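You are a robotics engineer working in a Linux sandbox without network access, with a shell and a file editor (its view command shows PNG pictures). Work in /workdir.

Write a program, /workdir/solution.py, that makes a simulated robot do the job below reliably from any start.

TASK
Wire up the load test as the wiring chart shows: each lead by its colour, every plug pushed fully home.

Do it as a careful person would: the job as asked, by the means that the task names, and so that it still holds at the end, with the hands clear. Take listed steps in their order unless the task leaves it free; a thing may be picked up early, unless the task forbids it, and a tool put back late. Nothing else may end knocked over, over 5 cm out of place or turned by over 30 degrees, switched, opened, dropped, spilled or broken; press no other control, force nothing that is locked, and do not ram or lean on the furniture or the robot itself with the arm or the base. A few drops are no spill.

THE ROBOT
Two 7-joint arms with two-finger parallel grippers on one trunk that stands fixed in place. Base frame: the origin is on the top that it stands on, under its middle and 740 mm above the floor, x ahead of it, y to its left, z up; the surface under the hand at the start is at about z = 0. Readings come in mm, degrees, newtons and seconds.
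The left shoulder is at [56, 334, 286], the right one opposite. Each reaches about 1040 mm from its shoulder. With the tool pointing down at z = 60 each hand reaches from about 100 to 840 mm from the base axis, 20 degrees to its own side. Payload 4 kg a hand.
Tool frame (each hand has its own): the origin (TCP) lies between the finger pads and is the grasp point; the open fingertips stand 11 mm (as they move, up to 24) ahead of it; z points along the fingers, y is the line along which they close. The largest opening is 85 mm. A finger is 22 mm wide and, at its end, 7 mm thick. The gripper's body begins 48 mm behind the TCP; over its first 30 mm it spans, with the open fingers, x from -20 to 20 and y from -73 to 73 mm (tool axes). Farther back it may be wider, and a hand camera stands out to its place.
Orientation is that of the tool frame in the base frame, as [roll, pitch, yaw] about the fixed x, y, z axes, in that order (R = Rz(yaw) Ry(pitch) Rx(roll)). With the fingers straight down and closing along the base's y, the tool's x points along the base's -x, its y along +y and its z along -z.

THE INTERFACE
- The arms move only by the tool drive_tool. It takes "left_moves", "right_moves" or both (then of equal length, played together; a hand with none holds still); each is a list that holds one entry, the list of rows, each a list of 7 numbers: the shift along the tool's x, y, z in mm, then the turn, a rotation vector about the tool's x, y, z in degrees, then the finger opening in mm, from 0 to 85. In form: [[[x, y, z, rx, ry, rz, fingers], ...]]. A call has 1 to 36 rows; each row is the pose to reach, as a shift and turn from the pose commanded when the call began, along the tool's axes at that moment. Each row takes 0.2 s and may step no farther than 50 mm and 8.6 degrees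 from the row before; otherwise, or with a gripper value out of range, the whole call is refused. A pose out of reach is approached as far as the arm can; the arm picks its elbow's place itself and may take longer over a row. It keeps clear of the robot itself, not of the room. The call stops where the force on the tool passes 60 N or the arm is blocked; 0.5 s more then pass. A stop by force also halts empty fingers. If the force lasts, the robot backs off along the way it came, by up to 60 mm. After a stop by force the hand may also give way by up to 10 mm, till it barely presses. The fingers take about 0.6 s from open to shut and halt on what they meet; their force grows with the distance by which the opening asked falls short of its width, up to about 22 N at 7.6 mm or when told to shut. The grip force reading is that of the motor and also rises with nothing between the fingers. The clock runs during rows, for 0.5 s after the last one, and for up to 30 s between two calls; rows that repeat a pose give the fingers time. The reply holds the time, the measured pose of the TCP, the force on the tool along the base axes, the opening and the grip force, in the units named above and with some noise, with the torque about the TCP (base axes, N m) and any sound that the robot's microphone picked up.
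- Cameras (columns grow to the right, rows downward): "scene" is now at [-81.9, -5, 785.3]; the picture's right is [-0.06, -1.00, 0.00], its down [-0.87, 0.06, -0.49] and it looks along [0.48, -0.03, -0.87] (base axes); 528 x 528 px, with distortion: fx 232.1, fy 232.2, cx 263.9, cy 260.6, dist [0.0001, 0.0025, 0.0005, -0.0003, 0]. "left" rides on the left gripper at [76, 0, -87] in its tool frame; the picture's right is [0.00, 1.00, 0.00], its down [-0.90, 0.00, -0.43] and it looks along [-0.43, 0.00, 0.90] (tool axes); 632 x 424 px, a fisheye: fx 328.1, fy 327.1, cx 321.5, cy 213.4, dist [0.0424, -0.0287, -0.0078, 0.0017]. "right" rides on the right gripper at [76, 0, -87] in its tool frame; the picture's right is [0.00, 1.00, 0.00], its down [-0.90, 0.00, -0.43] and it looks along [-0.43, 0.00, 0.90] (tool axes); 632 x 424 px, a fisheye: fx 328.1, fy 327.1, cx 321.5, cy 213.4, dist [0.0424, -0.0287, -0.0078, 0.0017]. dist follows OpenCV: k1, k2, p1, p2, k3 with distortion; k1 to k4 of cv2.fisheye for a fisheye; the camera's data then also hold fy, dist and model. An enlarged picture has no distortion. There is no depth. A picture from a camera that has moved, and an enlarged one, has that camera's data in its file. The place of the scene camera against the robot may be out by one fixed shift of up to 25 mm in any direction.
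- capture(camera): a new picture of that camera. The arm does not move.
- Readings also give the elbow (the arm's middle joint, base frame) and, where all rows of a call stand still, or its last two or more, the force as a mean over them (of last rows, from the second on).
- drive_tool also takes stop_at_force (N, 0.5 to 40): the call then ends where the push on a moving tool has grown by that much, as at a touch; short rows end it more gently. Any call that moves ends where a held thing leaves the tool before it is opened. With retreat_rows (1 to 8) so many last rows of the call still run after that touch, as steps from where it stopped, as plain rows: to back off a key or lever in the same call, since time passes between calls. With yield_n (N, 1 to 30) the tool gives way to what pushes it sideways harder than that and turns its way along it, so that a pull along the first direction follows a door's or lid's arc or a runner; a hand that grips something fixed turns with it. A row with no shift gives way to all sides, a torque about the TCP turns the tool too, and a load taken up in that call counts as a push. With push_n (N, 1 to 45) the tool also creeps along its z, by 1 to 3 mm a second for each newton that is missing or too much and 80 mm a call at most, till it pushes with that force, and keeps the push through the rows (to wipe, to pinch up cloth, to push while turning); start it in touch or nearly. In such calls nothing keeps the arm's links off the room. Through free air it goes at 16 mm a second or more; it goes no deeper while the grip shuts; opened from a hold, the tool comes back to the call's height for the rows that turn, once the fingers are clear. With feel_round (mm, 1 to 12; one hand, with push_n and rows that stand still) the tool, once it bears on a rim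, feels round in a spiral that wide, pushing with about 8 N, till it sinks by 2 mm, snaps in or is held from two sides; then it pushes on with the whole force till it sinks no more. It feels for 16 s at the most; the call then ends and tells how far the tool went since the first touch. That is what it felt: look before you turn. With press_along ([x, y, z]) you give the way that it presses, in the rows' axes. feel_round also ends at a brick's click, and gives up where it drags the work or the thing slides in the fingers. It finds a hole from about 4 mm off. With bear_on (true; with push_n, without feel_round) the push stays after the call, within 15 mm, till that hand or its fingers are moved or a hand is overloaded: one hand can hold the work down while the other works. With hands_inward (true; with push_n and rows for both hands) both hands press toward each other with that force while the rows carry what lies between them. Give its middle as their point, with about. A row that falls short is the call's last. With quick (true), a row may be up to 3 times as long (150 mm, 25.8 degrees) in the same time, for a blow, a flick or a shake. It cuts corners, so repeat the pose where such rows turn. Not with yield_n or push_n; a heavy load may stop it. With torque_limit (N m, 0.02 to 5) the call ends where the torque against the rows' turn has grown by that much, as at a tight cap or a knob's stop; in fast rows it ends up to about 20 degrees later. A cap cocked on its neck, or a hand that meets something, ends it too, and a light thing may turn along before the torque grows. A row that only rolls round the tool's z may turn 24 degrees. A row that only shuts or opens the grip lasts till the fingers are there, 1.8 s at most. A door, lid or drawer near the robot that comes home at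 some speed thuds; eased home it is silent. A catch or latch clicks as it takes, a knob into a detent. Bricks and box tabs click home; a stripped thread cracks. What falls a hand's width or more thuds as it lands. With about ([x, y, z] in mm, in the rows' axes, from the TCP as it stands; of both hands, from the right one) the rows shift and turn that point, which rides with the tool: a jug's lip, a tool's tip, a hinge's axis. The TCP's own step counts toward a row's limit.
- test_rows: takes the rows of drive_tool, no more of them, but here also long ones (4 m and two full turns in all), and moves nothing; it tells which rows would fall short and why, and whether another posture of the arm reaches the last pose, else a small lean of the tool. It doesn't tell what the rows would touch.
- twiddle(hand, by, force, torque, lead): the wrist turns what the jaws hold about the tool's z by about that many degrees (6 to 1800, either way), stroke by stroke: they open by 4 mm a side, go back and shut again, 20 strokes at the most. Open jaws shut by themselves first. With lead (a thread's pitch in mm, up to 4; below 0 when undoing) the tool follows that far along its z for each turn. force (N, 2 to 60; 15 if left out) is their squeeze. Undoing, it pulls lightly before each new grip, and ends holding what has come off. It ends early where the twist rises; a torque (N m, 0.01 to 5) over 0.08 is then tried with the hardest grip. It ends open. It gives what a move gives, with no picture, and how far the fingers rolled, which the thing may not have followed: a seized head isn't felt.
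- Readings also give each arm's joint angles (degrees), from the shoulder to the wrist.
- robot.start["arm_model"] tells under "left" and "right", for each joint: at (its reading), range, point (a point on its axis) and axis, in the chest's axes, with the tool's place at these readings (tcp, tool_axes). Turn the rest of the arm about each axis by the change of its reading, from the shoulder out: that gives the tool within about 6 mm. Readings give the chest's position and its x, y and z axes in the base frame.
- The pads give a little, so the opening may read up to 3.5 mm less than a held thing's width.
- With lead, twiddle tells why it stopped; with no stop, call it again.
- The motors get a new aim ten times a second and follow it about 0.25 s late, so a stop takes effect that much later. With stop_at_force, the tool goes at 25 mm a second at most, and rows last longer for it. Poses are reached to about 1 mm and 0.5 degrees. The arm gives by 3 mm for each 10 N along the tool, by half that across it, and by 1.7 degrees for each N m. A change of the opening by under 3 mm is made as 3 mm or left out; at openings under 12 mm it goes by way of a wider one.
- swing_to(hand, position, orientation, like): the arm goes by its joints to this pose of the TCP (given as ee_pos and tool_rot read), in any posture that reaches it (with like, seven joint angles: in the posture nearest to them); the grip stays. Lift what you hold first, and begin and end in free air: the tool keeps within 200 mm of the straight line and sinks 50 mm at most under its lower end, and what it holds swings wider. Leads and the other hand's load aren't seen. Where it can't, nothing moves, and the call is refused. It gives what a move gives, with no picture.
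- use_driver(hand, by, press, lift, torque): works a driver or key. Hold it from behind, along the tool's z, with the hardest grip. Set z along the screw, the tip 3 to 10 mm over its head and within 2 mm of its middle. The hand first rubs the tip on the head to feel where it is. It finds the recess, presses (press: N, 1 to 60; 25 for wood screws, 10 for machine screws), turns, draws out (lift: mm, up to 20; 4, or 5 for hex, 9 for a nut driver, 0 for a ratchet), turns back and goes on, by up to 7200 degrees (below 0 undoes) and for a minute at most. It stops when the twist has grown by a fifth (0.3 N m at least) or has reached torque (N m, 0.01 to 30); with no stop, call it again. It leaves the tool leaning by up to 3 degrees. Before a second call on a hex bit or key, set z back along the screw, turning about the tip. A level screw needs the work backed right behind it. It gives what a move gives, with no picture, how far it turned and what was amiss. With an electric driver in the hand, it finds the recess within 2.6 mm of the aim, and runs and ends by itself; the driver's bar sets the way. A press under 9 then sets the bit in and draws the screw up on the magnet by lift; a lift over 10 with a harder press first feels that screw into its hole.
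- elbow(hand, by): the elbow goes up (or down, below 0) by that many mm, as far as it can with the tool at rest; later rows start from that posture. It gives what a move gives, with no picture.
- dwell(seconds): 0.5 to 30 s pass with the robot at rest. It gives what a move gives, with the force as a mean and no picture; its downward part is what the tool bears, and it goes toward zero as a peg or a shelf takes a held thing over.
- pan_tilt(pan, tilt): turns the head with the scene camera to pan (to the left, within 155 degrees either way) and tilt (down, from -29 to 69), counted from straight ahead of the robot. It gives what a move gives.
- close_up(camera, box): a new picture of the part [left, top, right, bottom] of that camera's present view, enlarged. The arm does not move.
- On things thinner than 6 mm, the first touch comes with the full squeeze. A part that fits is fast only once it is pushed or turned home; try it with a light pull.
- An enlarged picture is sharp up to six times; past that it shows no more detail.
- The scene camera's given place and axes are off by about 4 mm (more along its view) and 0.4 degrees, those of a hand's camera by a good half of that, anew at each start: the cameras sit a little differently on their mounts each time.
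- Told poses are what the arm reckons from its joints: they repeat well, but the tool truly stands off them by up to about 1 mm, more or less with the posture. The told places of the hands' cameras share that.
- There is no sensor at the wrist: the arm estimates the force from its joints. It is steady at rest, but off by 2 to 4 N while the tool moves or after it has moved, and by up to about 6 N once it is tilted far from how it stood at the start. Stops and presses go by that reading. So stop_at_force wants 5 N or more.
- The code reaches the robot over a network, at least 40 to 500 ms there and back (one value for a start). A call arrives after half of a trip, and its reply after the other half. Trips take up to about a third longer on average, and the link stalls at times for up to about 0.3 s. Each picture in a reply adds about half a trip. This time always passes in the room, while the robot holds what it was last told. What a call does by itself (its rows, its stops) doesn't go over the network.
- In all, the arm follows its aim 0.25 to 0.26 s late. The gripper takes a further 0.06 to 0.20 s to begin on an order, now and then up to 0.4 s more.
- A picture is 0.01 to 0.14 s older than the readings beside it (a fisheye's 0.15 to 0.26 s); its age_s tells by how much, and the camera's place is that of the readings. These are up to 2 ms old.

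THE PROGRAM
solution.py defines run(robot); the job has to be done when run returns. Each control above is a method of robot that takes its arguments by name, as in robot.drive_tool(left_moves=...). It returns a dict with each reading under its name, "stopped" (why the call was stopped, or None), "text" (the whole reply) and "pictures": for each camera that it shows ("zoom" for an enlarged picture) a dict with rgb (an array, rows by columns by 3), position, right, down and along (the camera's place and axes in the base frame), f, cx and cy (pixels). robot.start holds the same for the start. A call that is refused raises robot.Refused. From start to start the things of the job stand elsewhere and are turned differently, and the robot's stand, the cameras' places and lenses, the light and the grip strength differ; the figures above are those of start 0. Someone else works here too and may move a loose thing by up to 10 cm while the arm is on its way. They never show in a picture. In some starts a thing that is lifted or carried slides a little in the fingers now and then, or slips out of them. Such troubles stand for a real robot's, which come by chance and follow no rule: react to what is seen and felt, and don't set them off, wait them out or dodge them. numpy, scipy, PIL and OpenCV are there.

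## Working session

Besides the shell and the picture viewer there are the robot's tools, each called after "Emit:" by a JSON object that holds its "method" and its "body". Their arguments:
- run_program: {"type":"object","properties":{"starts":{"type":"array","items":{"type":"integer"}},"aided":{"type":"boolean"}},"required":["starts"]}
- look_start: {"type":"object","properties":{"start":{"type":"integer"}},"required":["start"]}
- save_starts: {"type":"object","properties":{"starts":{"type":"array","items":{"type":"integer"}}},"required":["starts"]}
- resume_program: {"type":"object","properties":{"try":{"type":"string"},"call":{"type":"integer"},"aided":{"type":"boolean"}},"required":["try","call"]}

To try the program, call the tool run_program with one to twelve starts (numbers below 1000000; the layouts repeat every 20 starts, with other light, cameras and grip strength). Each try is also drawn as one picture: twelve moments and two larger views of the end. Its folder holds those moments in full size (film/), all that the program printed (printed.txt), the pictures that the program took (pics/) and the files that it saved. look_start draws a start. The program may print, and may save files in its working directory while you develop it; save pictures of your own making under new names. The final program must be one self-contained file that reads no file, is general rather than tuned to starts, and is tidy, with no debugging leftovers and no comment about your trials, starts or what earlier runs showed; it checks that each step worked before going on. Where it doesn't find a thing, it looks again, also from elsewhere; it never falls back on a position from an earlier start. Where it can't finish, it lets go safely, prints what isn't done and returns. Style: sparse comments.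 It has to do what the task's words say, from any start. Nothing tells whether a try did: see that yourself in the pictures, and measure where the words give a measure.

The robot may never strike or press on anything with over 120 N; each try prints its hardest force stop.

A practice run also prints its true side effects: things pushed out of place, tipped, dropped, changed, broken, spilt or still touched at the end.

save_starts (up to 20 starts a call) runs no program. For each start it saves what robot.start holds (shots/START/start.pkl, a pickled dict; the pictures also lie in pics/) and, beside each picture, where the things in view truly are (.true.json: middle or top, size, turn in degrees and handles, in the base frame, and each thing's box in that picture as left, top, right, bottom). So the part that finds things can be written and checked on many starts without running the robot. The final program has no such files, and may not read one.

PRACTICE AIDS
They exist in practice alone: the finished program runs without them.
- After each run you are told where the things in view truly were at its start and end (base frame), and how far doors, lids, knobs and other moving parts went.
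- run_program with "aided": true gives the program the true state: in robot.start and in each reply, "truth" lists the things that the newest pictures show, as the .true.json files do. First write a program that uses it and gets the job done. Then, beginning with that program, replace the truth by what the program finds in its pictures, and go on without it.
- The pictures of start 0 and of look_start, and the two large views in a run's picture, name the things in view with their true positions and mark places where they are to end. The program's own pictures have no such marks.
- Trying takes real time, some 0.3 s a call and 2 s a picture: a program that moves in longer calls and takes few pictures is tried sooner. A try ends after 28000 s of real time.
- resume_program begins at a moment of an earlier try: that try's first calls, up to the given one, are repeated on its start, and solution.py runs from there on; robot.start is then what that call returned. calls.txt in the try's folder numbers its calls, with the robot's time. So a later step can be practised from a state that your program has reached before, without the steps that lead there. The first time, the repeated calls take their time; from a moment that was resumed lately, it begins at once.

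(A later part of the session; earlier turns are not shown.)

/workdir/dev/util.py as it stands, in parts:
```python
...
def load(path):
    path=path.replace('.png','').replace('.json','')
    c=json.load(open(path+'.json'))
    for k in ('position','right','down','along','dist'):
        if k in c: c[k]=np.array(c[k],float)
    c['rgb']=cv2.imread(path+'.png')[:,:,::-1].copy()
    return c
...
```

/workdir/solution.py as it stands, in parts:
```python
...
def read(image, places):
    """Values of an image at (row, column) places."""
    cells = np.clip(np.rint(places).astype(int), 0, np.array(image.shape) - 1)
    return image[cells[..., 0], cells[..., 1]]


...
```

View /workdir/dev/v.jpg

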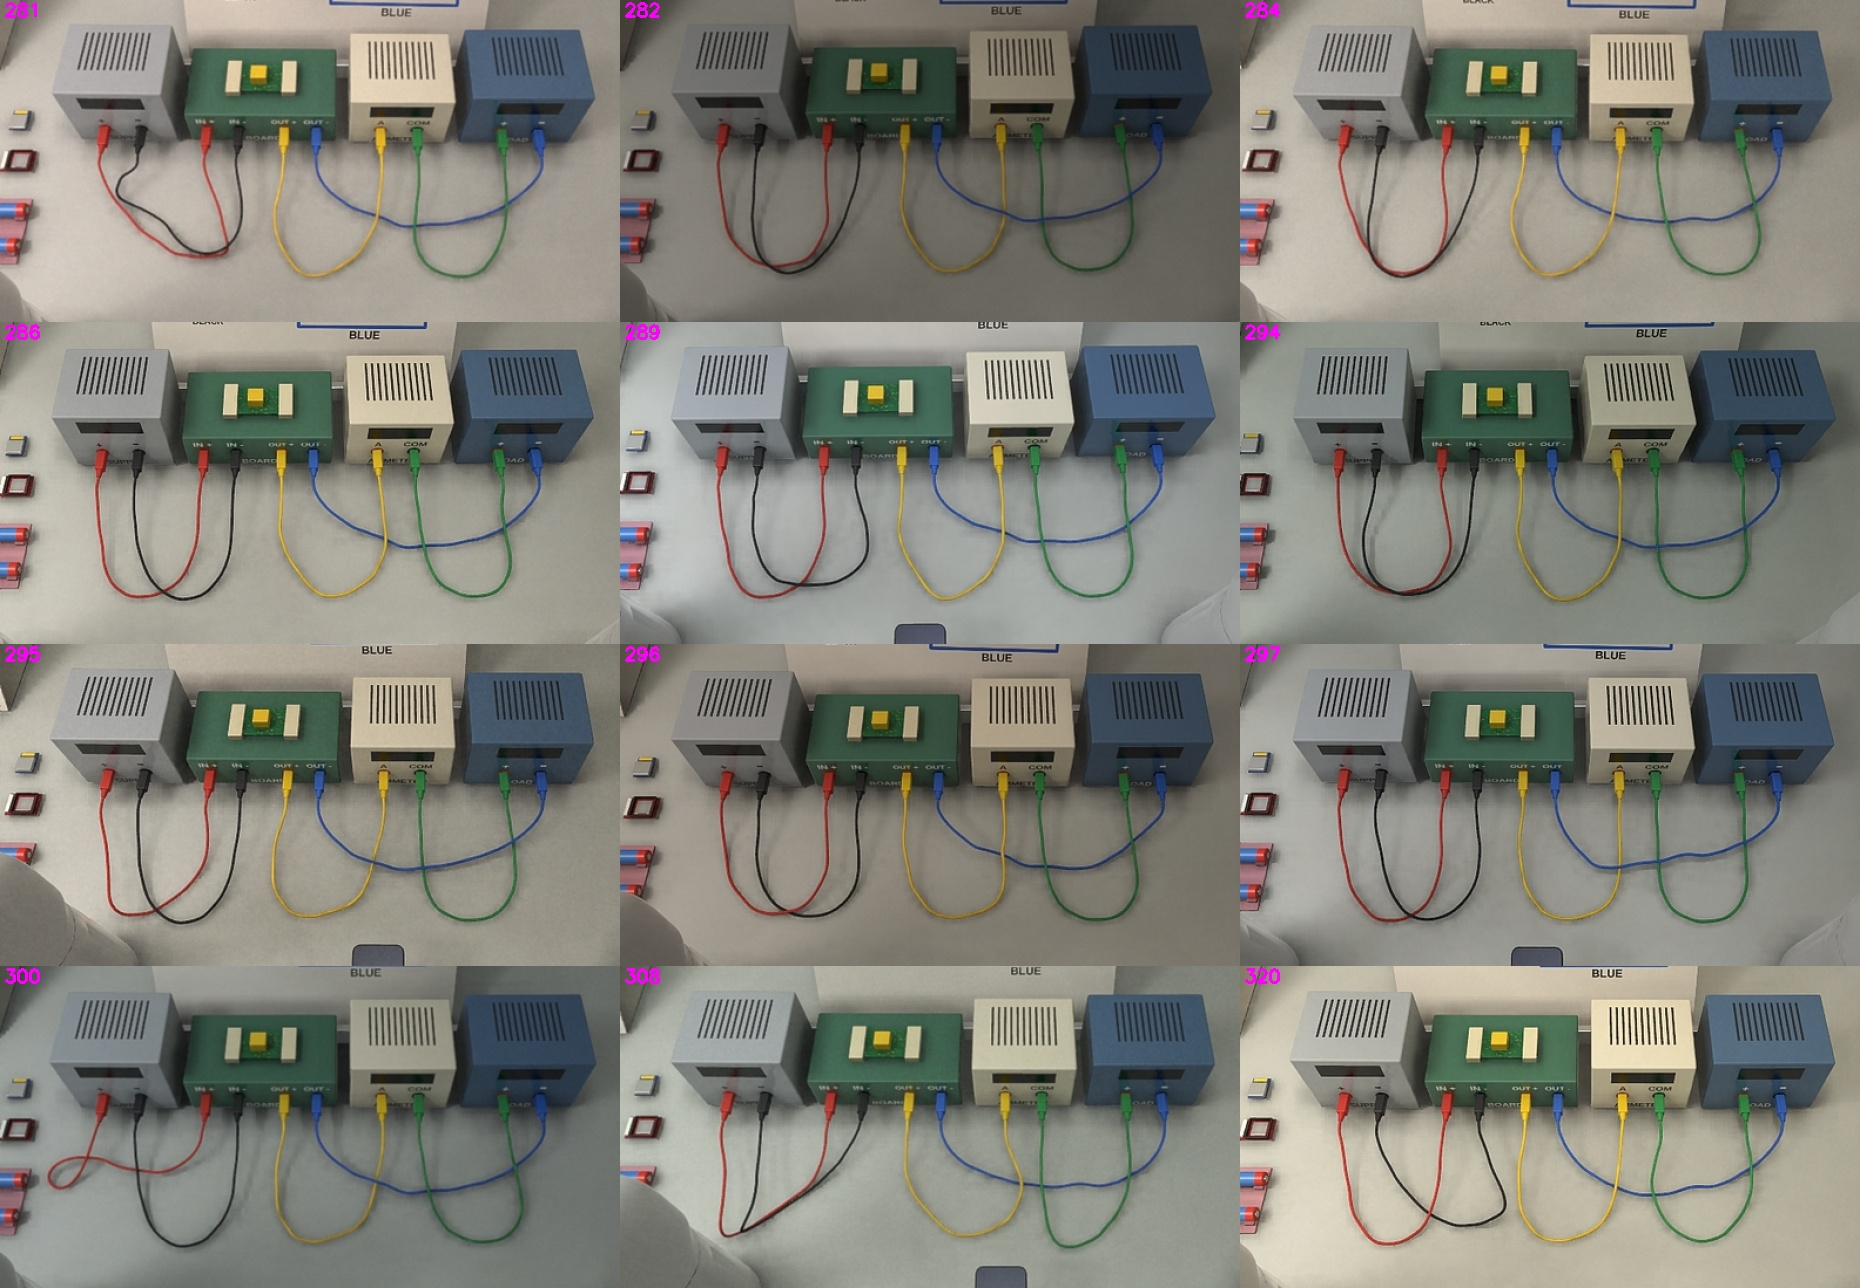

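Emit:
{"method": "run_program", "body": {"starts": [283,305,287,290,291,312,293,298,299,309,317,340]}}

```text
start 283: the program ran to its end; ended at 718 s after 284 calls; force stops 0; side effects: none; picture: runs/051_start283/film.png
truly, at the start (base frame, mm): red test lead middle [260.0, 103.0, 2.0]; red plug middle [250.0, 318.0, 6.0], turned 78.0 degrees; red plug middle [270.0, -112.0, 6.0], turned 54.0 degrees; black test lead middle [197.0, 101.0, 2.0]; black plug middle [180.0, 315.0, 6.0], turned 129.0 degrees; black plug middle [213.0, -114.0, 6.0], turned 78.0 degrees; yellow test lead middle [172.0, 7.0, 2.0]; yellow plug middle [157.0, 222.0, 6.0], turned 144.0 degrees; yellow plug middle [188.0, -207.0, 6.0], turned 122.0 degrees; green test lead middle [315.0, 8.0, 2.0]; green plug middle [305.0, 223.0, 6.0], turned 75.0 degrees; green plug middle [327.0, -206.0, 6.0], turned 94.0 degrees; blue test lead middle [290.0, -70.0, 2.0]; blue plug middle [299.0, 145.0, 6.0], turned 93.0 degrees; blue plug middle [301.0, -285.0, 6.0], turned 73.0 degrees; dummy load middle [423.0, -235.0, 55.0], turned -90.0 degrees
truly, at the end (base frame, mm): red test lead middle [248.0, 234.0, 15.0]; red plug middle [358.0, 175.0, 36.0], turned 2.0 degrees; red plug middle [358.0, 310.0, 36.0], turned 100.0 degrees; black test lead middle [245.0, 193.0, 16.0]; black plug middle [358.0, 133.0, 36.0], turned -62.0 degrees; black plug middle [357.0, 262.0, 36.0], turned 103.0 degrees; yellow test lead middle [247.0, 16.0, 13.0]; yellow plug middle [358.0, -53.0, 36.0], turned -9.0 degrees; yellow plug middle [358.0, 73.0, 36.0], turned 134.0 degrees; green test lead middle [246.0, -159.0, 15.0]; green plug middle [358.0, -101.0, 36.0], turned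 82.0 degrees; green plug middle [357.0, -211.0, 36.0], turned -82.0 degrees; blue test lead middle [274.0, -112.0, 16.0]; blue plug middle [358.0, -259.0, 36.0], turned 58.0 degrees; blue plug middle [358.0, 31.0, 36.0], turned 131.0 degrees; bench supply middle [423.0, 285.0, 58.0], turned -90.0 degrees
All ten plugs are home.

start 305: the program ran to its end; ended at 854 s after 298 calls; force stops 0; side effects: none; picture: runs/051_start305/film.png
truly, at the start (base frame, mm): red test lead middle [260.0, 137.0, 2.0]; red plug middle [240.0, 351.0, 6.0], turned 79.0 degrees; red plug middle [280.0, -77.0, 6.0], turned 54.0 degrees; black test lead middle [195.0, 97.0, 3.0]; black plug middle [205.0, 308.0, 6.0], turned 176.0 degrees; black plug middle [171.0, -110.0, 6.0], turned -100.0 degrees; yellow test lead middle [193.0, -89.0, 2.0]; yellow plug middle [168.0, 124.0, 6.0], turned 114.0 degrees; yellow plug middle [215.0, -302.0, 6.0], turned 127.0 degrees; green test lead middle [314.0, 59.0, 2.0]; green plug middle [312.0, 274.0, 6.0], turned 51.0 degrees; green plug middle [318.0, -156.0, 6.0], turned 91.0 degrees; blue test lead middle [207.0, -26.0, 3.0]; blue plug middle [248.0, 185.0, 6.0], turned 167.0 degrees; blue plug middle [168.0, -237.0, 6.0], turned 31.0 degrees; bench supply middle [423.0, 285.0, 58.0], turned -90.0 degrees
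truly, at the end (base frame, mm): red test lead middle [249.0, 231.0, 13.0]; red plug middle [358.0, 175.0, 36.0], turned -78.0 degrees; red plug middle [357.0, 310.0, 36.0], turned -127.0 degrees; black test lead middle [245.0, 206.0, 16.0]; black plug middle [358.0, 134.0, 36.0], turned -97.0 degrees; black plug middle [357.0, 262.0, 36.0], turned 92.0 degrees; yellow test lead middle [247.0, 16.0, 14.0]; yellow plug middle [358.0, -53.0, 36.0], turned 50.0 degrees; yellow plug middle [358.0, 73.0, 36.0], turned 112.0 degrees; green test lead middle [246.0, -162.0, 14.0]; green plug middle [358.0, -101.0, 36.0], turned 70.0 degrees; green plug middle [357.0, -211.0, 36.0], turned 91.0 degrees; blue test lead middle [272.0, -112.0, 21.0]; blue plug middle [358.0, -259.0, 36.0], turned 27.0 degrees; blue plug middle [358.0, 31.0, 36.0], turned 98.0 degrees; bench supply middle [423.0, 285.0, 58.0], turned -90.0 degrees
All ten plugs are home.

start 287: the program ran to its end; ended at 882 s after 297 calls; force stops 0; side effects: none; picture: runs/051_start287/film.png
truly, at the start (base frame, mm): red test lead middle [286.0, 23.0, 2.0]; red plug middle [274.0, 237.0, 6.0], turned 79.0 degrees; red plug middle [298.0, -192.0, 6.0], turned 52.0 degrees; black test lead middle [175.0, -22.0, 2.0]; black plug middle [143.0, 191.0, 6.0], turned 114.0 degrees; black plug middle [206.0, -234.0, 6.0], turned 73.0 degrees; yellow test lead middle [236.0, -210.0, 4.0]; yellow plug middle [198.0, -9.0, 6.0], turned -99.0 degrees; yellow plug middle [296.0, -410.0, 6.0], turned 3.0 degrees; green test lead middle [327.0, -118.0, 2.0]; green plug middle [315.0, 96.0, 6.0], turned 53.0 degrees; green plug middle [340.0, -333.0, 6.0], turned 93.0 degrees; blue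 test lead middle [244.0, -140.0, 2.0]; blue plug middle [252.0, 75.0, 6.0], turned 106.0 degrees; blue plug middle [234.0, -355.0, 6.0], turned 60.0 degrees; dummy load middle [423.0, -335.0, 55.0], turned -90.0 degrees
truly, at the end (base frame, mm): red test lead middle [247.0, 147.0, 16.0]; red plug middle [358.0, 209.0, 36.0], turned 90.0 degrees; red plug middle [358.0, 75.0, 36.0], turned 158.0 degrees; black test lead middle [246.0, 99.0, 18.0]; black plug middle [358.0, 161.0, 36.0], turned 88.0 degrees; black plug middle [358.0, 33.0, 36.0], turned -139.0 degrees; yellow test lead middle [245.0, -84.0, 19.0]; yellow plug middle [358.0, -154.0, 36.0], turned 90.0 degrees; yellow plug middle [358.0, -27.0, 36.0], turned 98.0 degrees; green test lead middle [247.0, -260.0, 16.0]; green plug middle [357.0, -312.0, 36.0], turned -92.0 degrees; green plug middle [358.0, -201.0, 36.0], turned -144.0 degrees; blue test lead middle [277.0, -214.0, 13.0]; blue plug middle [358.0, -69.0, 36.0], turned -74.0 degrees; blue plug middle [358.0, -359.0, 36.0], turned 93.0 degrees; dummy load middle [424.0, -335.0, 55.0], turned -90.0 degrees
All ten plugs are home.

start 290: the program ran to its end; ended at 913 s after 344 calls; force stops 0; side effects: none; picture: runs/051_start290/film.png
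truly, at the start (base frame, mm): red test lead middle [287.0, 81.0, 2.0]; red plug middle [303.0, 295.0, 6.0], turned 71.0 degrees; red plug middle [272.0, -133.0, 6.0], turned 45.0 degrees; black test lead middle [214.0, 83.0, 2.0]; black plug middle [261.0, 293.0, 6.0], turned 104.0 degrees; black plug middle [167.0, -127.0, 6.0], turned 65.0 degrees; yellow test lead middle [156.0, -19.0, 2.0]; yellow plug middle [173.0, 195.0, 6.0], turned 136.0 degrees; yellow plug middle [139.0, -233.0, 6.0], turned 114.0 degrees; green test lead middle [324.0, -45.0, 2.0]; green plug middle [318.0, 169.0, 6.0], turned 52.0 degrees; green plug middle [331.0, -260.0, 6.0], turned 92.0 degrees; blue test lead middle [235.0, -19.0, 2.0]; blue plug middle [257.0, 194.0, 6.0], turned 78.0 degrees; blue plug middle [230.0, -234.0, 6.0], turned 68.0 degrees; bench supply middle [423.0, 285.0, 58.0], turned -90.0 degrees
truly, at the end (base frame, mm): red test lead middle [246.0, 236.0, 16.0]; red plug middle [358.0, 310.0, 36.0], turned -56.0 degrees; red plug middle [358.0, 175.0, 36.0], turned -90.0 degrees; black test lead middle [244.0, 195.0, 18.0]; black plug middle [358.0, 133.0, 36.0], turned 90.0 degrees; black plug middle [357.0, 262.0, 36.0], turned 116.0 degrees; yellow test lead middle [246.0, 10.0, 15.0]; yellow plug middle [358.0, 73.0, 36.0], turned -48.0 degrees; yellow plug middle [358.0, -53.0, 36.0], turned 62.0 degrees; green test lead middle [248.0, -151.0, 18.0]; green plug middle [357.0, -212.0, 36.0], turned 88.0 degrees; green plug middle [358.0, -101.0, 36.0], turned 90.0 degrees; blue test lead middle [274.0, -111.0, 15.0]; blue plug middle [358.0, -260.0, 36.0], turned 90.0 degrees; blue plug middle [358.0, 31.0, 36.0], turned 111.0 degrees; bench supply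 middle [424.0, 285.0, 58.0], turned -90.0 degrees
All ten plugs are home.

start 291: the program ran to its end; ended at 899 s after 306 calls; force stops 0; side effects: none; picture: runs/051_start291/film.png
truly, at the start (base frame, mm): red test lead middle [243.0, 134.0, 2.0]; red plug middle [210.0, 342.0, 6.0], turned 14.0 degrees; red plug middle [289.0, -69.0, 6.0], turned 11.0 degrees; black test lead middle [180.0, 55.0, 2.0]; black plug middle [142.0, 266.0, 6.0], turned 123.0 degrees; black plug middle [218.0, -157.0, 6.0], turned 56.0 degrees; yellow test lead middle [193.0, -86.0, 3.0]; yellow plug middle [208.0, 127.0, 6.0], turned -105.0 degrees; yellow plug middle [206.0, -300.0, 6.0], turned 106.0 degrees; green test lead middle [314.0, -27.0, 2.0]; green plug middle [340.0, 186.0, 6.0], turned 42.0 degrees; green plug middle [290.0, -241.0, 6.0], turned 82.0 degrees; blue test lead middle [273.0, 15.0, 3.0]; blue plug middle [258.0, 225.0, 6.0], turned 145.0 degrees; blue plug middle [256.0, -198.0, 6.0], turned 154.0 degrees; bench ammeter middle [423.0, -77.0, 50.0], turned -90.0 degrees
truly, at the end (base frame, mm): red test lead middle [246.0, 238.0, 15.0]; red plug middle [358.0, 309.0, 36.0], turned 83.0 degrees; red plug middle [358.0, 175.0, 36.0], turned 99.0 degrees; black test lead middle [246.0, 204.0, 19.0]; black plug middle [358.0, 262.0, 36.0], turned 23.0 degrees; black plug middle [358.0, 133.0, 36.0], turned 65.0 degrees; yellow test lead middle [247.0, 19.0, 16.0]; yellow plug middle [358.0, 73.0, 36.0], turned -48.0 degrees; yellow plug middle [358.0, -53.0, 36.0], turned 137.0 degrees; green test lead middle [248.0, -152.0, 13.0]; green plug middle [358.0, -101.0, 36.0], turned 78.0 degrees; green plug middle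 [358.0, -221.0, 36.0], turned 91.0 degrees; blue test lead middle [277.0, -118.0, 21.0]; blue plug middle [358.0, 31.0, 36.0], turned -64.0 degrees; blue plug middle [358.0, -269.0, 36.0], turned -112.0 degrees; bench supply middle [424.0, 285.0, 58.0], turned -90.0 degrees
All ten plugs are home.

start 312: the program ran to its end; ended at 833 s after 303 calls; force stops 0; side effects: none; picture: runs/051_start312/film.png
truly, at the start (base frame, mm): red test lead middle [324.0, 133.0, 2.0]; red plug middle [308.0, 347.0, 6.0], turned 69.0 degrees; red plug middle [339.0, -82.0, 6.0], turned 39.0 degrees; black test lead middle [177.0, 106.0, 2.0]; black plug middle [134.0, 316.0, 6.0], turned -140.0 degrees; black plug middle [213.0, -104.0, 6.0], turned -79.0 degrees; yellow test lead middle [183.0, -17.0, 3.0]; yellow plug middle [188.0, 198.0, 6.0], turned -92.0 degrees; yellow plug middle [176.0, -232.0, 6.0], turned 112.0 degrees; green test lead middle [319.0, -35.0, 2.0]; green plug middle [315.0, 180.0, 6.0], turned 25.0 degrees; green plug middle [324.0, -250.0, 6.0], turned 89.0 degrees; blue test lead middle [251.0, 64.0, 2.0]; blue plug middle [251.0, 279.0, 6.0], turned 114.0 degrees; blue plug middle [251.0, -151.0, 6.0], turned 56.0 degrees; bench supply middle [423.0, 285.0, 58.0], turned -90.0 degrees
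truly, at the end (base frame, mm): red test lead middle [247.0, 237.0, 13.0]; red plug middle [358.0, 310.0, 36.0], turned -83.0 degrees; red plug middle [358.0, 175.0, 36.0], turned 125.0 degrees; black test lead middle [245.0, 196.0, 17.0]; black plug middle [358.0, 133.0, 36.0], turned -81.0 degrees; black plug middle [357.0, 262.0, 36.0], turned 161.0 degrees; yellow test lead middle [247.0, 9.0, 15.0]; yellow plug middle [358.0, 73.0, 36.0], turned 71.0 degrees; yellow plug middle [358.0, -53.0, 36.0], turned 102.0 degrees; green test lead middle [245.0, -162.0, 16.0]; green plug middle [358.0, -101.0, 36.0], turned -90.0 degrees; green plug middle [358.0, -211.0, 36.0], turned -98.0 degrees; blue test lead middle [276.0, -116.0, 14.0]; blue plug middle [358.0, 31.0, 36.0], turned -53.0 degrees; blue plug middle [358.0, -259.0, 36.0], turned -174.0 degrees; bench supply middle [423.0, 285.0, 58.0], turned -90.0 degrees
All ten plugs are home.

start 293: the program ran to its end; ended at 703 s after 278 calls; force stops 0; side effects: none; picture: runs/051_start293/film.png
truly, at the start (base frame, mm): red test lead middle [272.0, 154.0, 2.0]; red plug middle [265.0, 369.0, 6.0], turned 77.0 degrees; red plug middle [279.0, -61.0, 6.0], turned 51.0 degrees; black test lead middle [222.0, 147.0, 2.0]; black plug middle [222.0, 362.0, 6.0], turned 125.0 degrees; black plug middle [221.0, -68.0, 6.0], turned 74.0 degrees; yellow test lead middle [147.0, 78.0, 2.0]; yellow plug middle [182.0, 290.0, 6.0], turned 130.0 degrees; yellow plug middle [113.0, -134.0, 6.0], turned 108.0 degrees; green test lead middle [313.0, 69.0, 2.0]; green plug middle [315.0, 283.0, 6.0], turned 49.0 degrees; green plug middle [311.0, -147.0, 6.0], turned 89.0 degrees; blue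 test lead middle [257.0, 43.0, 2.0]; blue plug middle [258.0, 259.0, 6.0], turned 113.0 degrees; blue plug middle [255.0, -171.0, 6.0], turned 53.0 degrees; bench supply middle [408.0, 335.0, 58.0], turned -89.0 degrees
truly, at the end (base frame, mm): red test lead middle [247.0, 286.0, 15.0]; red plug middle [358.0, 225.0, 36.0], turned -18.0 degrees; red plug middle [358.0, 360.0, 36.0], turned -90.0 degrees; black test lead middle [245.0, 247.0, 17.0]; black plug middle [358.0, 183.0, 36.0], turned -69.0 degrees; black plug middle [358.0, 312.0, 36.0], turned -74.0 degrees; yellow test lead middle [246.0, 58.0, 15.0]; yellow plug middle [358.0, 123.0, 36.0], turned 146.0 degrees; yellow plug middle [358.0, -2.0, 36.0], turned -23.0 degrees; green test lead middle [247.0, -99.0, 16.0]; green plug middle [358.0, -167.0, 36.0], turned 111.0 degrees; green plug middle [358.0, -50.0, 36.0], turned -94.0 degrees; blue test lead middle [277.0, -67.0, 15.0]; blue plug middle [358.0, -215.0, 36.0], turned -39.0 degrees; blue plug middle [358.0, 81.0, 36.0], turned -90.0 degrees; bench supply middle [424.0, 336.0, 58.0], turned -90.0 degrees
All ten plugs are home.

start 298: the program ran to its end; ended at 735 s after 271 calls; force stops 0; side effects: none; picture: runs/051_start298/film.png
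truly, at the start (base frame, mm): red test lead middle [330.0, 64.0, 2.0]; red plug middle [331.0, 271.0, 6.0], turned 154.0 degrees; red plug middle [292.0, -145.0, 6.0], turned 70.0 degrees; black test lead middle [180.0, 88.0, 2.0]; black plug middle [158.0, 302.0, 6.0], turned 107.0 degrees; black plug middle [206.0, -125.0, 6.0], turned 89.0 degrees; yellow test lead middle [135.0, 28.0, 2.0]; yellow plug middle [106.0, 241.0, 6.0], turned 147.0 degrees; yellow plug middle [164.0, -185.0, 6.0], turned 125.0 degrees; green test lead middle [338.0, -31.0, 3.0]; green plug middle [298.0, 175.0, 6.0], turned -44.0 degrees; green plug middle [335.0, -245.0, 6.0], turned 116.0 degrees; blue test lead middle [202.0, 14.0, 2.0]; blue plug middle [173.0, 227.0, 6.0], turned 148.0 degrees; blue plug middle [231.0, -199.0, 6.0], turned 39.0 degrees; bench supply middle [423.0, 285.0, 58.0], turned -90.0 degrees
truly, at the end (base frame, mm): red test lead middle [247.0, 237.0, 15.0]; red plug middle [358.0, 175.0, 36.0], turned -40.0 degrees; red plug middle [357.0, 310.0, 36.0], turned -96.0 degrees; black test lead middle [245.0, 203.0, 17.0]; black plug middle [358.0, 133.0, 36.0], turned 90.0 degrees; black plug middle [357.0, 262.0, 36.0], turned 120.0 degrees; yellow test lead middle [246.0, 14.0, 15.0]; yellow plug middle [358.0, 73.0, 36.0], turned 66.0 degrees; yellow plug middle [358.0, -53.0, 36.0], turned 175.0 degrees; green test lead middle [245.0, -159.0, 17.0]; green plug middle [358.0, -211.0, 36.0], turned -101.0 degrees; green plug middle [358.0, -101.0, 36.0], turned 90.0 degrees; blue test lead middle [274.0, -114.0, 14.0]; blue plug middle [358.0, -259.0, 36.0], turned 80.0 degrees; blue plug middle [358.0, 31.0, 36.0], turned -121.0 degrees; bench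 supply middle [424.0, 285.0, 58.0], turned -90.0 degrees
All ten plugs are home.

start 299: the program ran to its end; ended at 762 s after 311 calls; force stops 0; side effects: none; picture: runs/051_start299/film.png
truly, at the start (base frame, mm): red test lead middle [285.0, 2.0, 2.0]; red plug middle [277.0, 217.0, 6.0], turned 77.0 degrees; red plug middle [293.0, -213.0, 6.0], turned 51.0 degrees; black test lead middle [337.0, -30.0, 2.0]; black plug middle [334.0, 184.0, 6.0], turned 131.0 degrees; black plug middle [339.0, -246.0, 6.0], turned 48.0 degrees; yellow test lead middle [156.0, -160.0, 2.0]; yellow plug middle [180.0, 54.0, 6.0], turned 132.0 degrees; yellow plug middle [134.0, -374.0, 6.0], turned 109.0 degrees; green test lead middle [327.0, -123.0, 2.0]; green plug middle [322.0, 92.0, 6.0], turned 25.0 degrees; green plug middle [334.0, -338.0, 6.0], turned 116.0 degrees; blue test lead middle [218.0, -70.0, 2.0]; blue plug middle [189.0, 144.0, 6.0], turned 121.0 degrees; blue plug middle [245.0, -283.0, 6.0], turned 62.0 degrees; dummy load middle [423.0, -335.0, 55.0], turned -90.0 degrees
truly, at the end (base frame, mm): red test lead middle [247.0, 137.0, 15.0]; red plug middle [358.0, 209.0, 36.0], turned 90.0 degrees; red plug middle [358.0, 75.0, 36.0], turned 99.0 degrees; black test lead middle [247.0, 103.0, 15.0]; black plug middle [358.0, 161.0, 36.0], turned -87.0 degrees; black plug middle [358.0, 33.0, 36.0], turned -90.0 degrees; yellow test lead middle [246.0, -91.0, 15.0]; yellow plug middle [358.0, -153.0, 36.0], turned 63.0 degrees; yellow plug middle [358.0, -27.0, 36.0], turned -111.0 degrees; green test lead middle [246.0, -261.0, 15.0]; green plug middle [358.0, -312.0, 36.0], turned 87.0 degrees; green plug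 middle [358.0, -201.0, 36.0], turned -113.0 degrees; blue test lead middle [274.0, -212.0, 14.0]; blue plug middle [358.0, -360.0, 36.0], turned -88.0 degrees; blue plug middle [358.0, -69.0, 36.0], turned -106.0 degrees; dummy load middle [424.0, -336.0, 55.0], turned -90.0 degrees
All ten plugs are home.

start 309: the program ran to its end; ended at 997 s after 328 calls; force stops 0; side effects: none; picture: runs/051_start309/film.png
truly, at the start (base frame, mm): red test lead middle [251.0, 77.0, 2.0]; red plug middle [256.0, 292.0, 6.0], turned 74.0 degrees; red plug middle [245.0, -138.0, 6.0], turned 48.0 degrees; black test lead middle [147.0, 28.0, 2.0]; black plug middle [143.0, 242.0, 6.0], turned -159.0 degrees; black plug middle [152.0, -187.0, 6.0], turned 44.0 degrees; yellow test lead middle [136.0, 50.0, 3.0]; yellow plug middle [184.0, 257.0, 6.0], turned 154.0 degrees; yellow plug middle [107.0, -157.0, 6.0], turned -146.0 degrees; green test lead middle [271.0, -68.0, 2.0]; green plug middle [273.0, 147.0, 6.0], turned 49.0 degrees; green plug middle [269.0, -283.0, 6.0], turned 90.0 degrees; blue test lead middle [189.0, -79.0, 2.0]; blue plug middle [191.0, 136.0, 6.0], turned 161.0 degrees; blue plug middle [186.0, -294.0, 6.0], turned 33.0 degrees; bench supply middle [373.0, 235.0, 58.0], turned -90.0 degrees
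truly, at the end (base frame, mm): red test lead middle [197.0, 183.0, 16.0]; red plug middle [307.0, 260.0, 36.0], turned -39.0 degrees; red plug middle [308.0, 125.0, 36.0], turned -90.0 degrees; black test lead middle [197.0, 145.0, 16.0]; black plug middle [307.0, 212.0, 36.0], turned 56.0 degrees; black plug middle [308.0, 83.0, 36.0], turned -108.0 degrees; yellow test lead middle [195.0, -39.0, 17.0]; yellow plug middle [308.0, 23.0, 36.0], turned -90.0 degrees; yellow plug middle [308.0, -103.0, 36.0], turned 179.0 degrees; green test lead middle [198.0, -204.0, 29.0]; green plug middle [308.0, -151.0, 36.0], turned -90.0 degrees; green plug middle [308.0, -263.0, 36.0], turned 90.0 degrees; blue test lead middle [225.0, -165.0, 14.0]; blue plug middle [308.0, -311.0, 36.0], turned 63.0 degrees; blue plug middle [308.0, -19.0, 36.0], turned 99.0 degrees
All ten plugs are home.

start 317: the program ran to its end; ended at 854 s after 308 calls; force stops 0; side effects: none; picture: runs/051_start317/film.png
truly, at the start (base frame, mm): red test lead middle [253.0, 11.0, 2.0]; red plug middle [251.0, 226.0, 6.0], turned 76.0 degrees; red plug middle [254.0, -204.0, 6.0], turned 49.0 degrees; black test lead middle [166.0, 18.0, 3.0]; black plug middle [154.0, 232.0, 6.0], turned 133.0 degrees; black plug middle [177.0, -197.0, 6.0], turned -72.0 degrees; yellow test lead middle [71.0, 47.0, 2.0]; yellow plug middle [9.0, 253.0, 6.0], turned 157.0 degrees; yellow plug middle [133.0, -159.0, 6.0], turned 134.0 degrees; green test lead middle [269.0, -115.0, 2.0]; green plug middle [278.0, 100.0, 6.0], turned 47.0 degrees; green plug middle [260.0, -330.0, 6.0], turned 88.0 degrees; blue test lead middle [174.0, -93.0, 2.0]; blue plug middle [197.0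, 119.0, 6.0], turned 177.0 degrees; blue plug middle [135.0, -303.0, 6.0], turned 21.0 degrees; dummy load middle [373.0, -285.0, 55.0], turned -90.0 degrees
truly, at the end (base frame, mm): red test lead middle [198.0, 172.0, 23.0]; red plug middle [307.0, 259.0, 36.0], turned -88.0 degrees; red plug middle [308.0, 125.0, 36.0], turned -129.0 degrees; black test lead middle [202.0, 124.0, 21.0]; black plug middle [308.0, 83.0, 36.0], turned 67.0 degrees; black plug middle [308.0, 211.0, 36.0], turned 27.0 degrees; yellow test lead middle [197.0, -32.0, 17.0]; yellow plug middle [308.0, -103.0, 36.0], turned 131.0 degrees; yellow plug middle [308.0, 23.0, 36.0], turned 102.0 degrees; green test lead middle [198.0, -191.0, 13.0]; green plug middle [308.0, -151.0, 36.0], turned -78.0 degrees; green plug middle [308.0, -261.0, 36.0], turned 91.0 degrees; blue test lead middle [223.0, -164.0, 20.0]; blue plug middle [308.0, -19.0, 36.0], turned -37.0 degrees; blue plug middle [308.0, -309.0, 36.0], turned -68.0 degrees
All ten plugs are home.

start 340: the program ran to its end; ended at 1084 s after 369 calls; force stops 0; side effects: none; picture: runs/051_start340/film.png
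truly, at the start (base frame, mm): red test lead middle [301.0, 82.0, 3.0]; red plug middle [312.0, 297.0, 6.0], turned 144.0 degrees; red plug middle [299.0, -133.0, 6.0], turned -93.0 degrees; black test lead middle [175.0, 86.0, 3.0]; black plug middle [144.0, 297.0, 6.0], turned -158.0 degrees; black plug middle [229.0, -122.0, 6.0], turned -49.0 degrees; yellow test lead middle [161.0, -71.0, 2.0]; yellow plug middle [119.0, 138.0, 6.0], turned -148.0 degrees; yellow plug middle [207.0, -279.0, 6.0], turned -84.0 degrees; green test lead middle [310.0, 12.0, 2.0]; green plug middle [326.0, 226.0, 6.0], turned 62.0 degrees; green plug middle [291.0, -201.0, 6.0], turned -161.0 degrees; blue test lead middle [207.0, 27.0, 3.0]; blue plug middle [264.0, 233.0, 6.0], turned 45.0 degrees; blue plug middle [143.0, -178.0, 6.0], turned -108.0 degrees; dummy load middle [423.0, -235.0, 55.0], turned -90.0 degrees
truly, at the end (base frame, mm): red test lead middle [271.0, 275.0, 30.0]; red plug middle [358.0, 175.0, 36.0], turned 66.0 degrees; red plug middle [358.0, 310.0, 36.0], turned -90.0 degrees; black test lead middle [267.0, 148.0, 29.0]; black plug middle [358.0, 133.0, 36.0], turned 63.0 degrees; black plug middle [358.0, 261.0, 36.0], turned -70.0 degrees; yellow test lead middle [265.0, 58.0, 21.0]; yellow plug middle [358.0, -53.0, 36.0], turned 90.0 degrees; yellow plug middle [358.0, 73.0, 36.0], turned 120.0 degrees; green test lead middle [246.0, -166.0, 15.0]; green plug middle [358.0, -101.0, 36.0], turned -73.0 degrees; green plug middle [357.0, -212.0, 36.0], turned 91.0 degrees; blue test lead middle [299.0, -122.0, 30.0]; blue plug middle [358.0, 31.0, 36.0], turned -81.0 degrees; blue plug middle [358.0, -260.0, 36.0], turned -136.0 degrees;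 bench supply middle [424.0, 286.0, 58.0], turned -90.0 degrees
All ten plugs are home.
```

```bash
cd /workdir && timeout 500 python3 - <<'E'
import glob,json,cv2,numpy as np
ims=[]
for run in sorted(glob.glob('runs/05[01]_*')):
    z=sorted(glob.glob(run+'/pics/*zoom.png')); zz=[f for f in z if json.load(open(f[:-3]+'json'))['position'][2]>700]
    tops=zz[::-1][::3][::-1][1:]
    G=[cv2.resize(cv2.imread(f),(620,620),interpolation=cv2.INTER_AREA) for f in tops]
    out=[]
    for name,(x0,x1) in dict(sup=(75,150),board=(215,310),amm=(365,440),load=(485,565)).items():
        T=G[-1][272:338,x0:x1]; d=[]
        for g in G:
            s=cv2.matchTemplate(g[232:398,x0-40:x1+40],T,cv2.TM_CCOEFF_NORMED); _,m,_,(c,r)=cv2.minMaxLoc(s); d.append(np.hypot(c-40,r-40)*1.2)
        d=np.array(d); grow=np.diff(d).max()
        if grow>4: out.append('%s +%.0f mm at step %d'%(name,grow,np.diff(d).argmax()+1))
    print(run[5:],'steps',len(tops)-1,out)
    if '051' in run:
        im=cv2.resize(G[-1][236:558],(620,322)); cv2.putText(im,run[-3:],(4,16),0,.6,(255,0,255),2); ims.append(im)
cv2.imwrite('dev/v.jpg',np.vstack([np.hstack(ims[i:i+3]) for i in range(0,12,3)]))
E
cmp solution.py dev/final_v10.py && echo "solution is v10"; grep -n "#" solution.py | grep -v "^[0-9]*:# ----"; grep -c "open(\|imread\|imwrite\|pickle\|truth" solution.py; awk 'length>120' solution.py | wc -l
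```

```text
050_start281 steps 13 []
050_start282 steps 13 []
050_start284 steps 10 []
050_start286 steps 12 []
050_start289 steps 18 []
050_start294 steps 12 []
050_start295 steps 14 []
050_start296 steps 12 []
050_start297 steps 12 []
050_start300 steps 11 []
050_start308 steps 12 []
050_start320 steps 12 []
051_start283 steps 11 []
051_start287 steps 11 []
051_start290 steps 13 []
051_start291 steps 13 []
051_start293 steps 12 []
051_start298 steps 11 []
051_start299 steps 12 []
051_start305 steps 14 []
051_start309 steps 16 []
051_start312 steps 13 []
051_start317 steps 13 []
051_start340 steps 14 []
solution is v10
15:# Sizes in mm. A plug's own axes: x toward the pin, origin in the middle of its body.
332:# A pose is (x, y, z, heading, tilt, roll). At zero angles the fingers point down, the camera is on the near side.
337:ELBOW_OUT = 460  # a wall may stand beside the bench
338:# Both arms' columns, the parked arm's upper arm and the head's mast, as seen by the left arm.
527:            across = self.side * here[1] < -150  # straight up from there, the elbow would meet the other arm
600:PINCH = Grip(0, 0, 0, 0)  # only for moving a lead about
703:# A held plug's middle in the hand's axes, the tilt that makes it level, and its turn about the pin.
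708:RIM = 12.5  # a plug that stops this far short of home stands on the socket's rim
710:SNAGS = 4  # a lead that has hooked so often is left alone, as it would drag a unit
833:    # ---- getting to know the bench
954:    # ---- planning
1011:            cost += 3.5  # that cord would ride up on the plug's neck
1014:            cost += 2.5  # this way round twists the cord
1191:    # ---- doing
1274:            hold = leaning(seen, max(seen.tilt, 7))  # keeps the gripper's body off the unit
1293:                # The camera tells least about depth; the touch on the rim makes up for it.
0
0
```

View /workdir/dev/v.jpg

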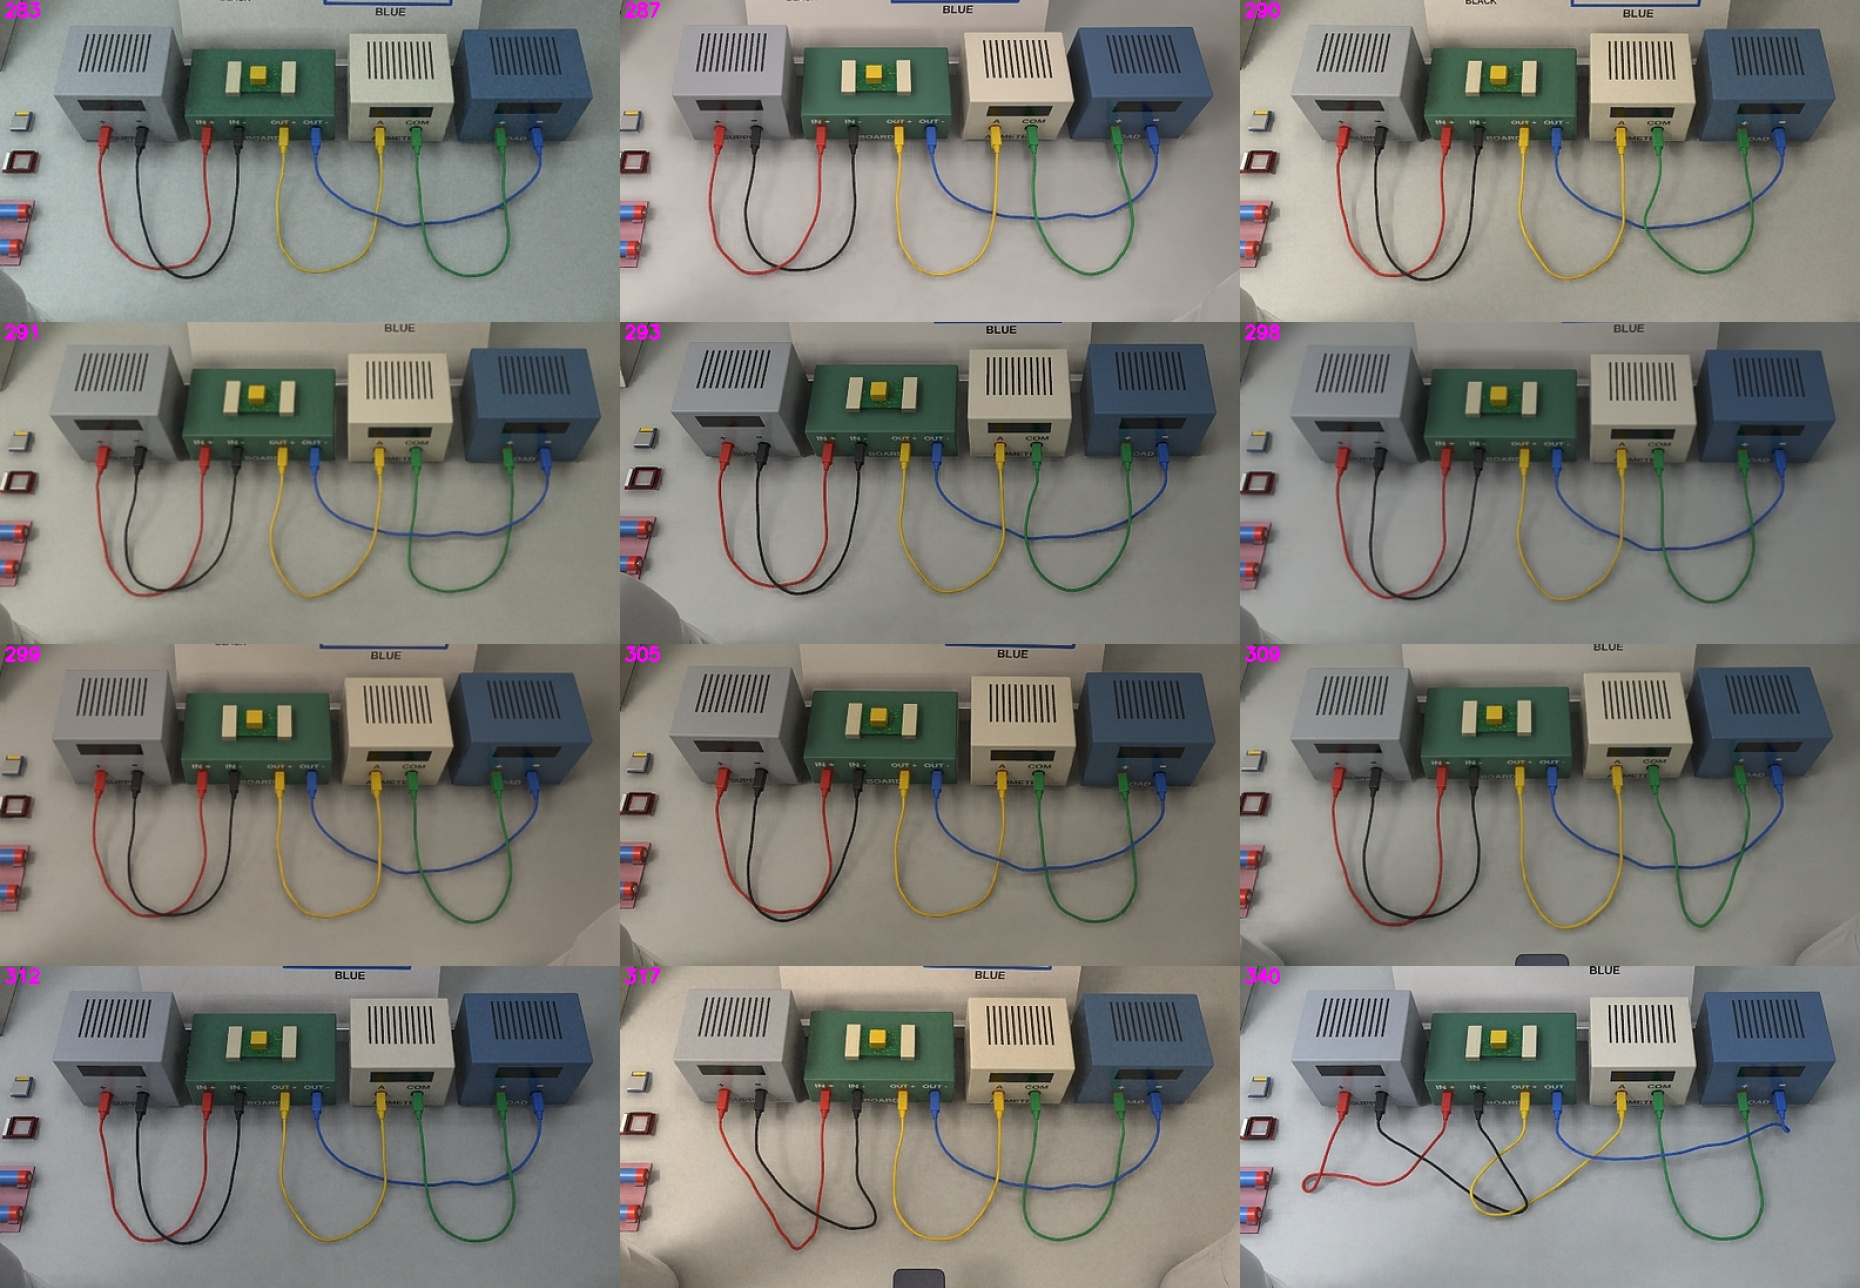

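```bash
cd /workdir && cmp solution.py dev/final_v10.py && echo identical && python -c "import ast;ast.parse(open('solution.py').read());print('parses')" && wc -l solution.py && grep -nE "open\(|pickle|truth|imwrite|np\.load|np\.save" solution.py || true
```

```text
identical
parses
1444 solution.py
```

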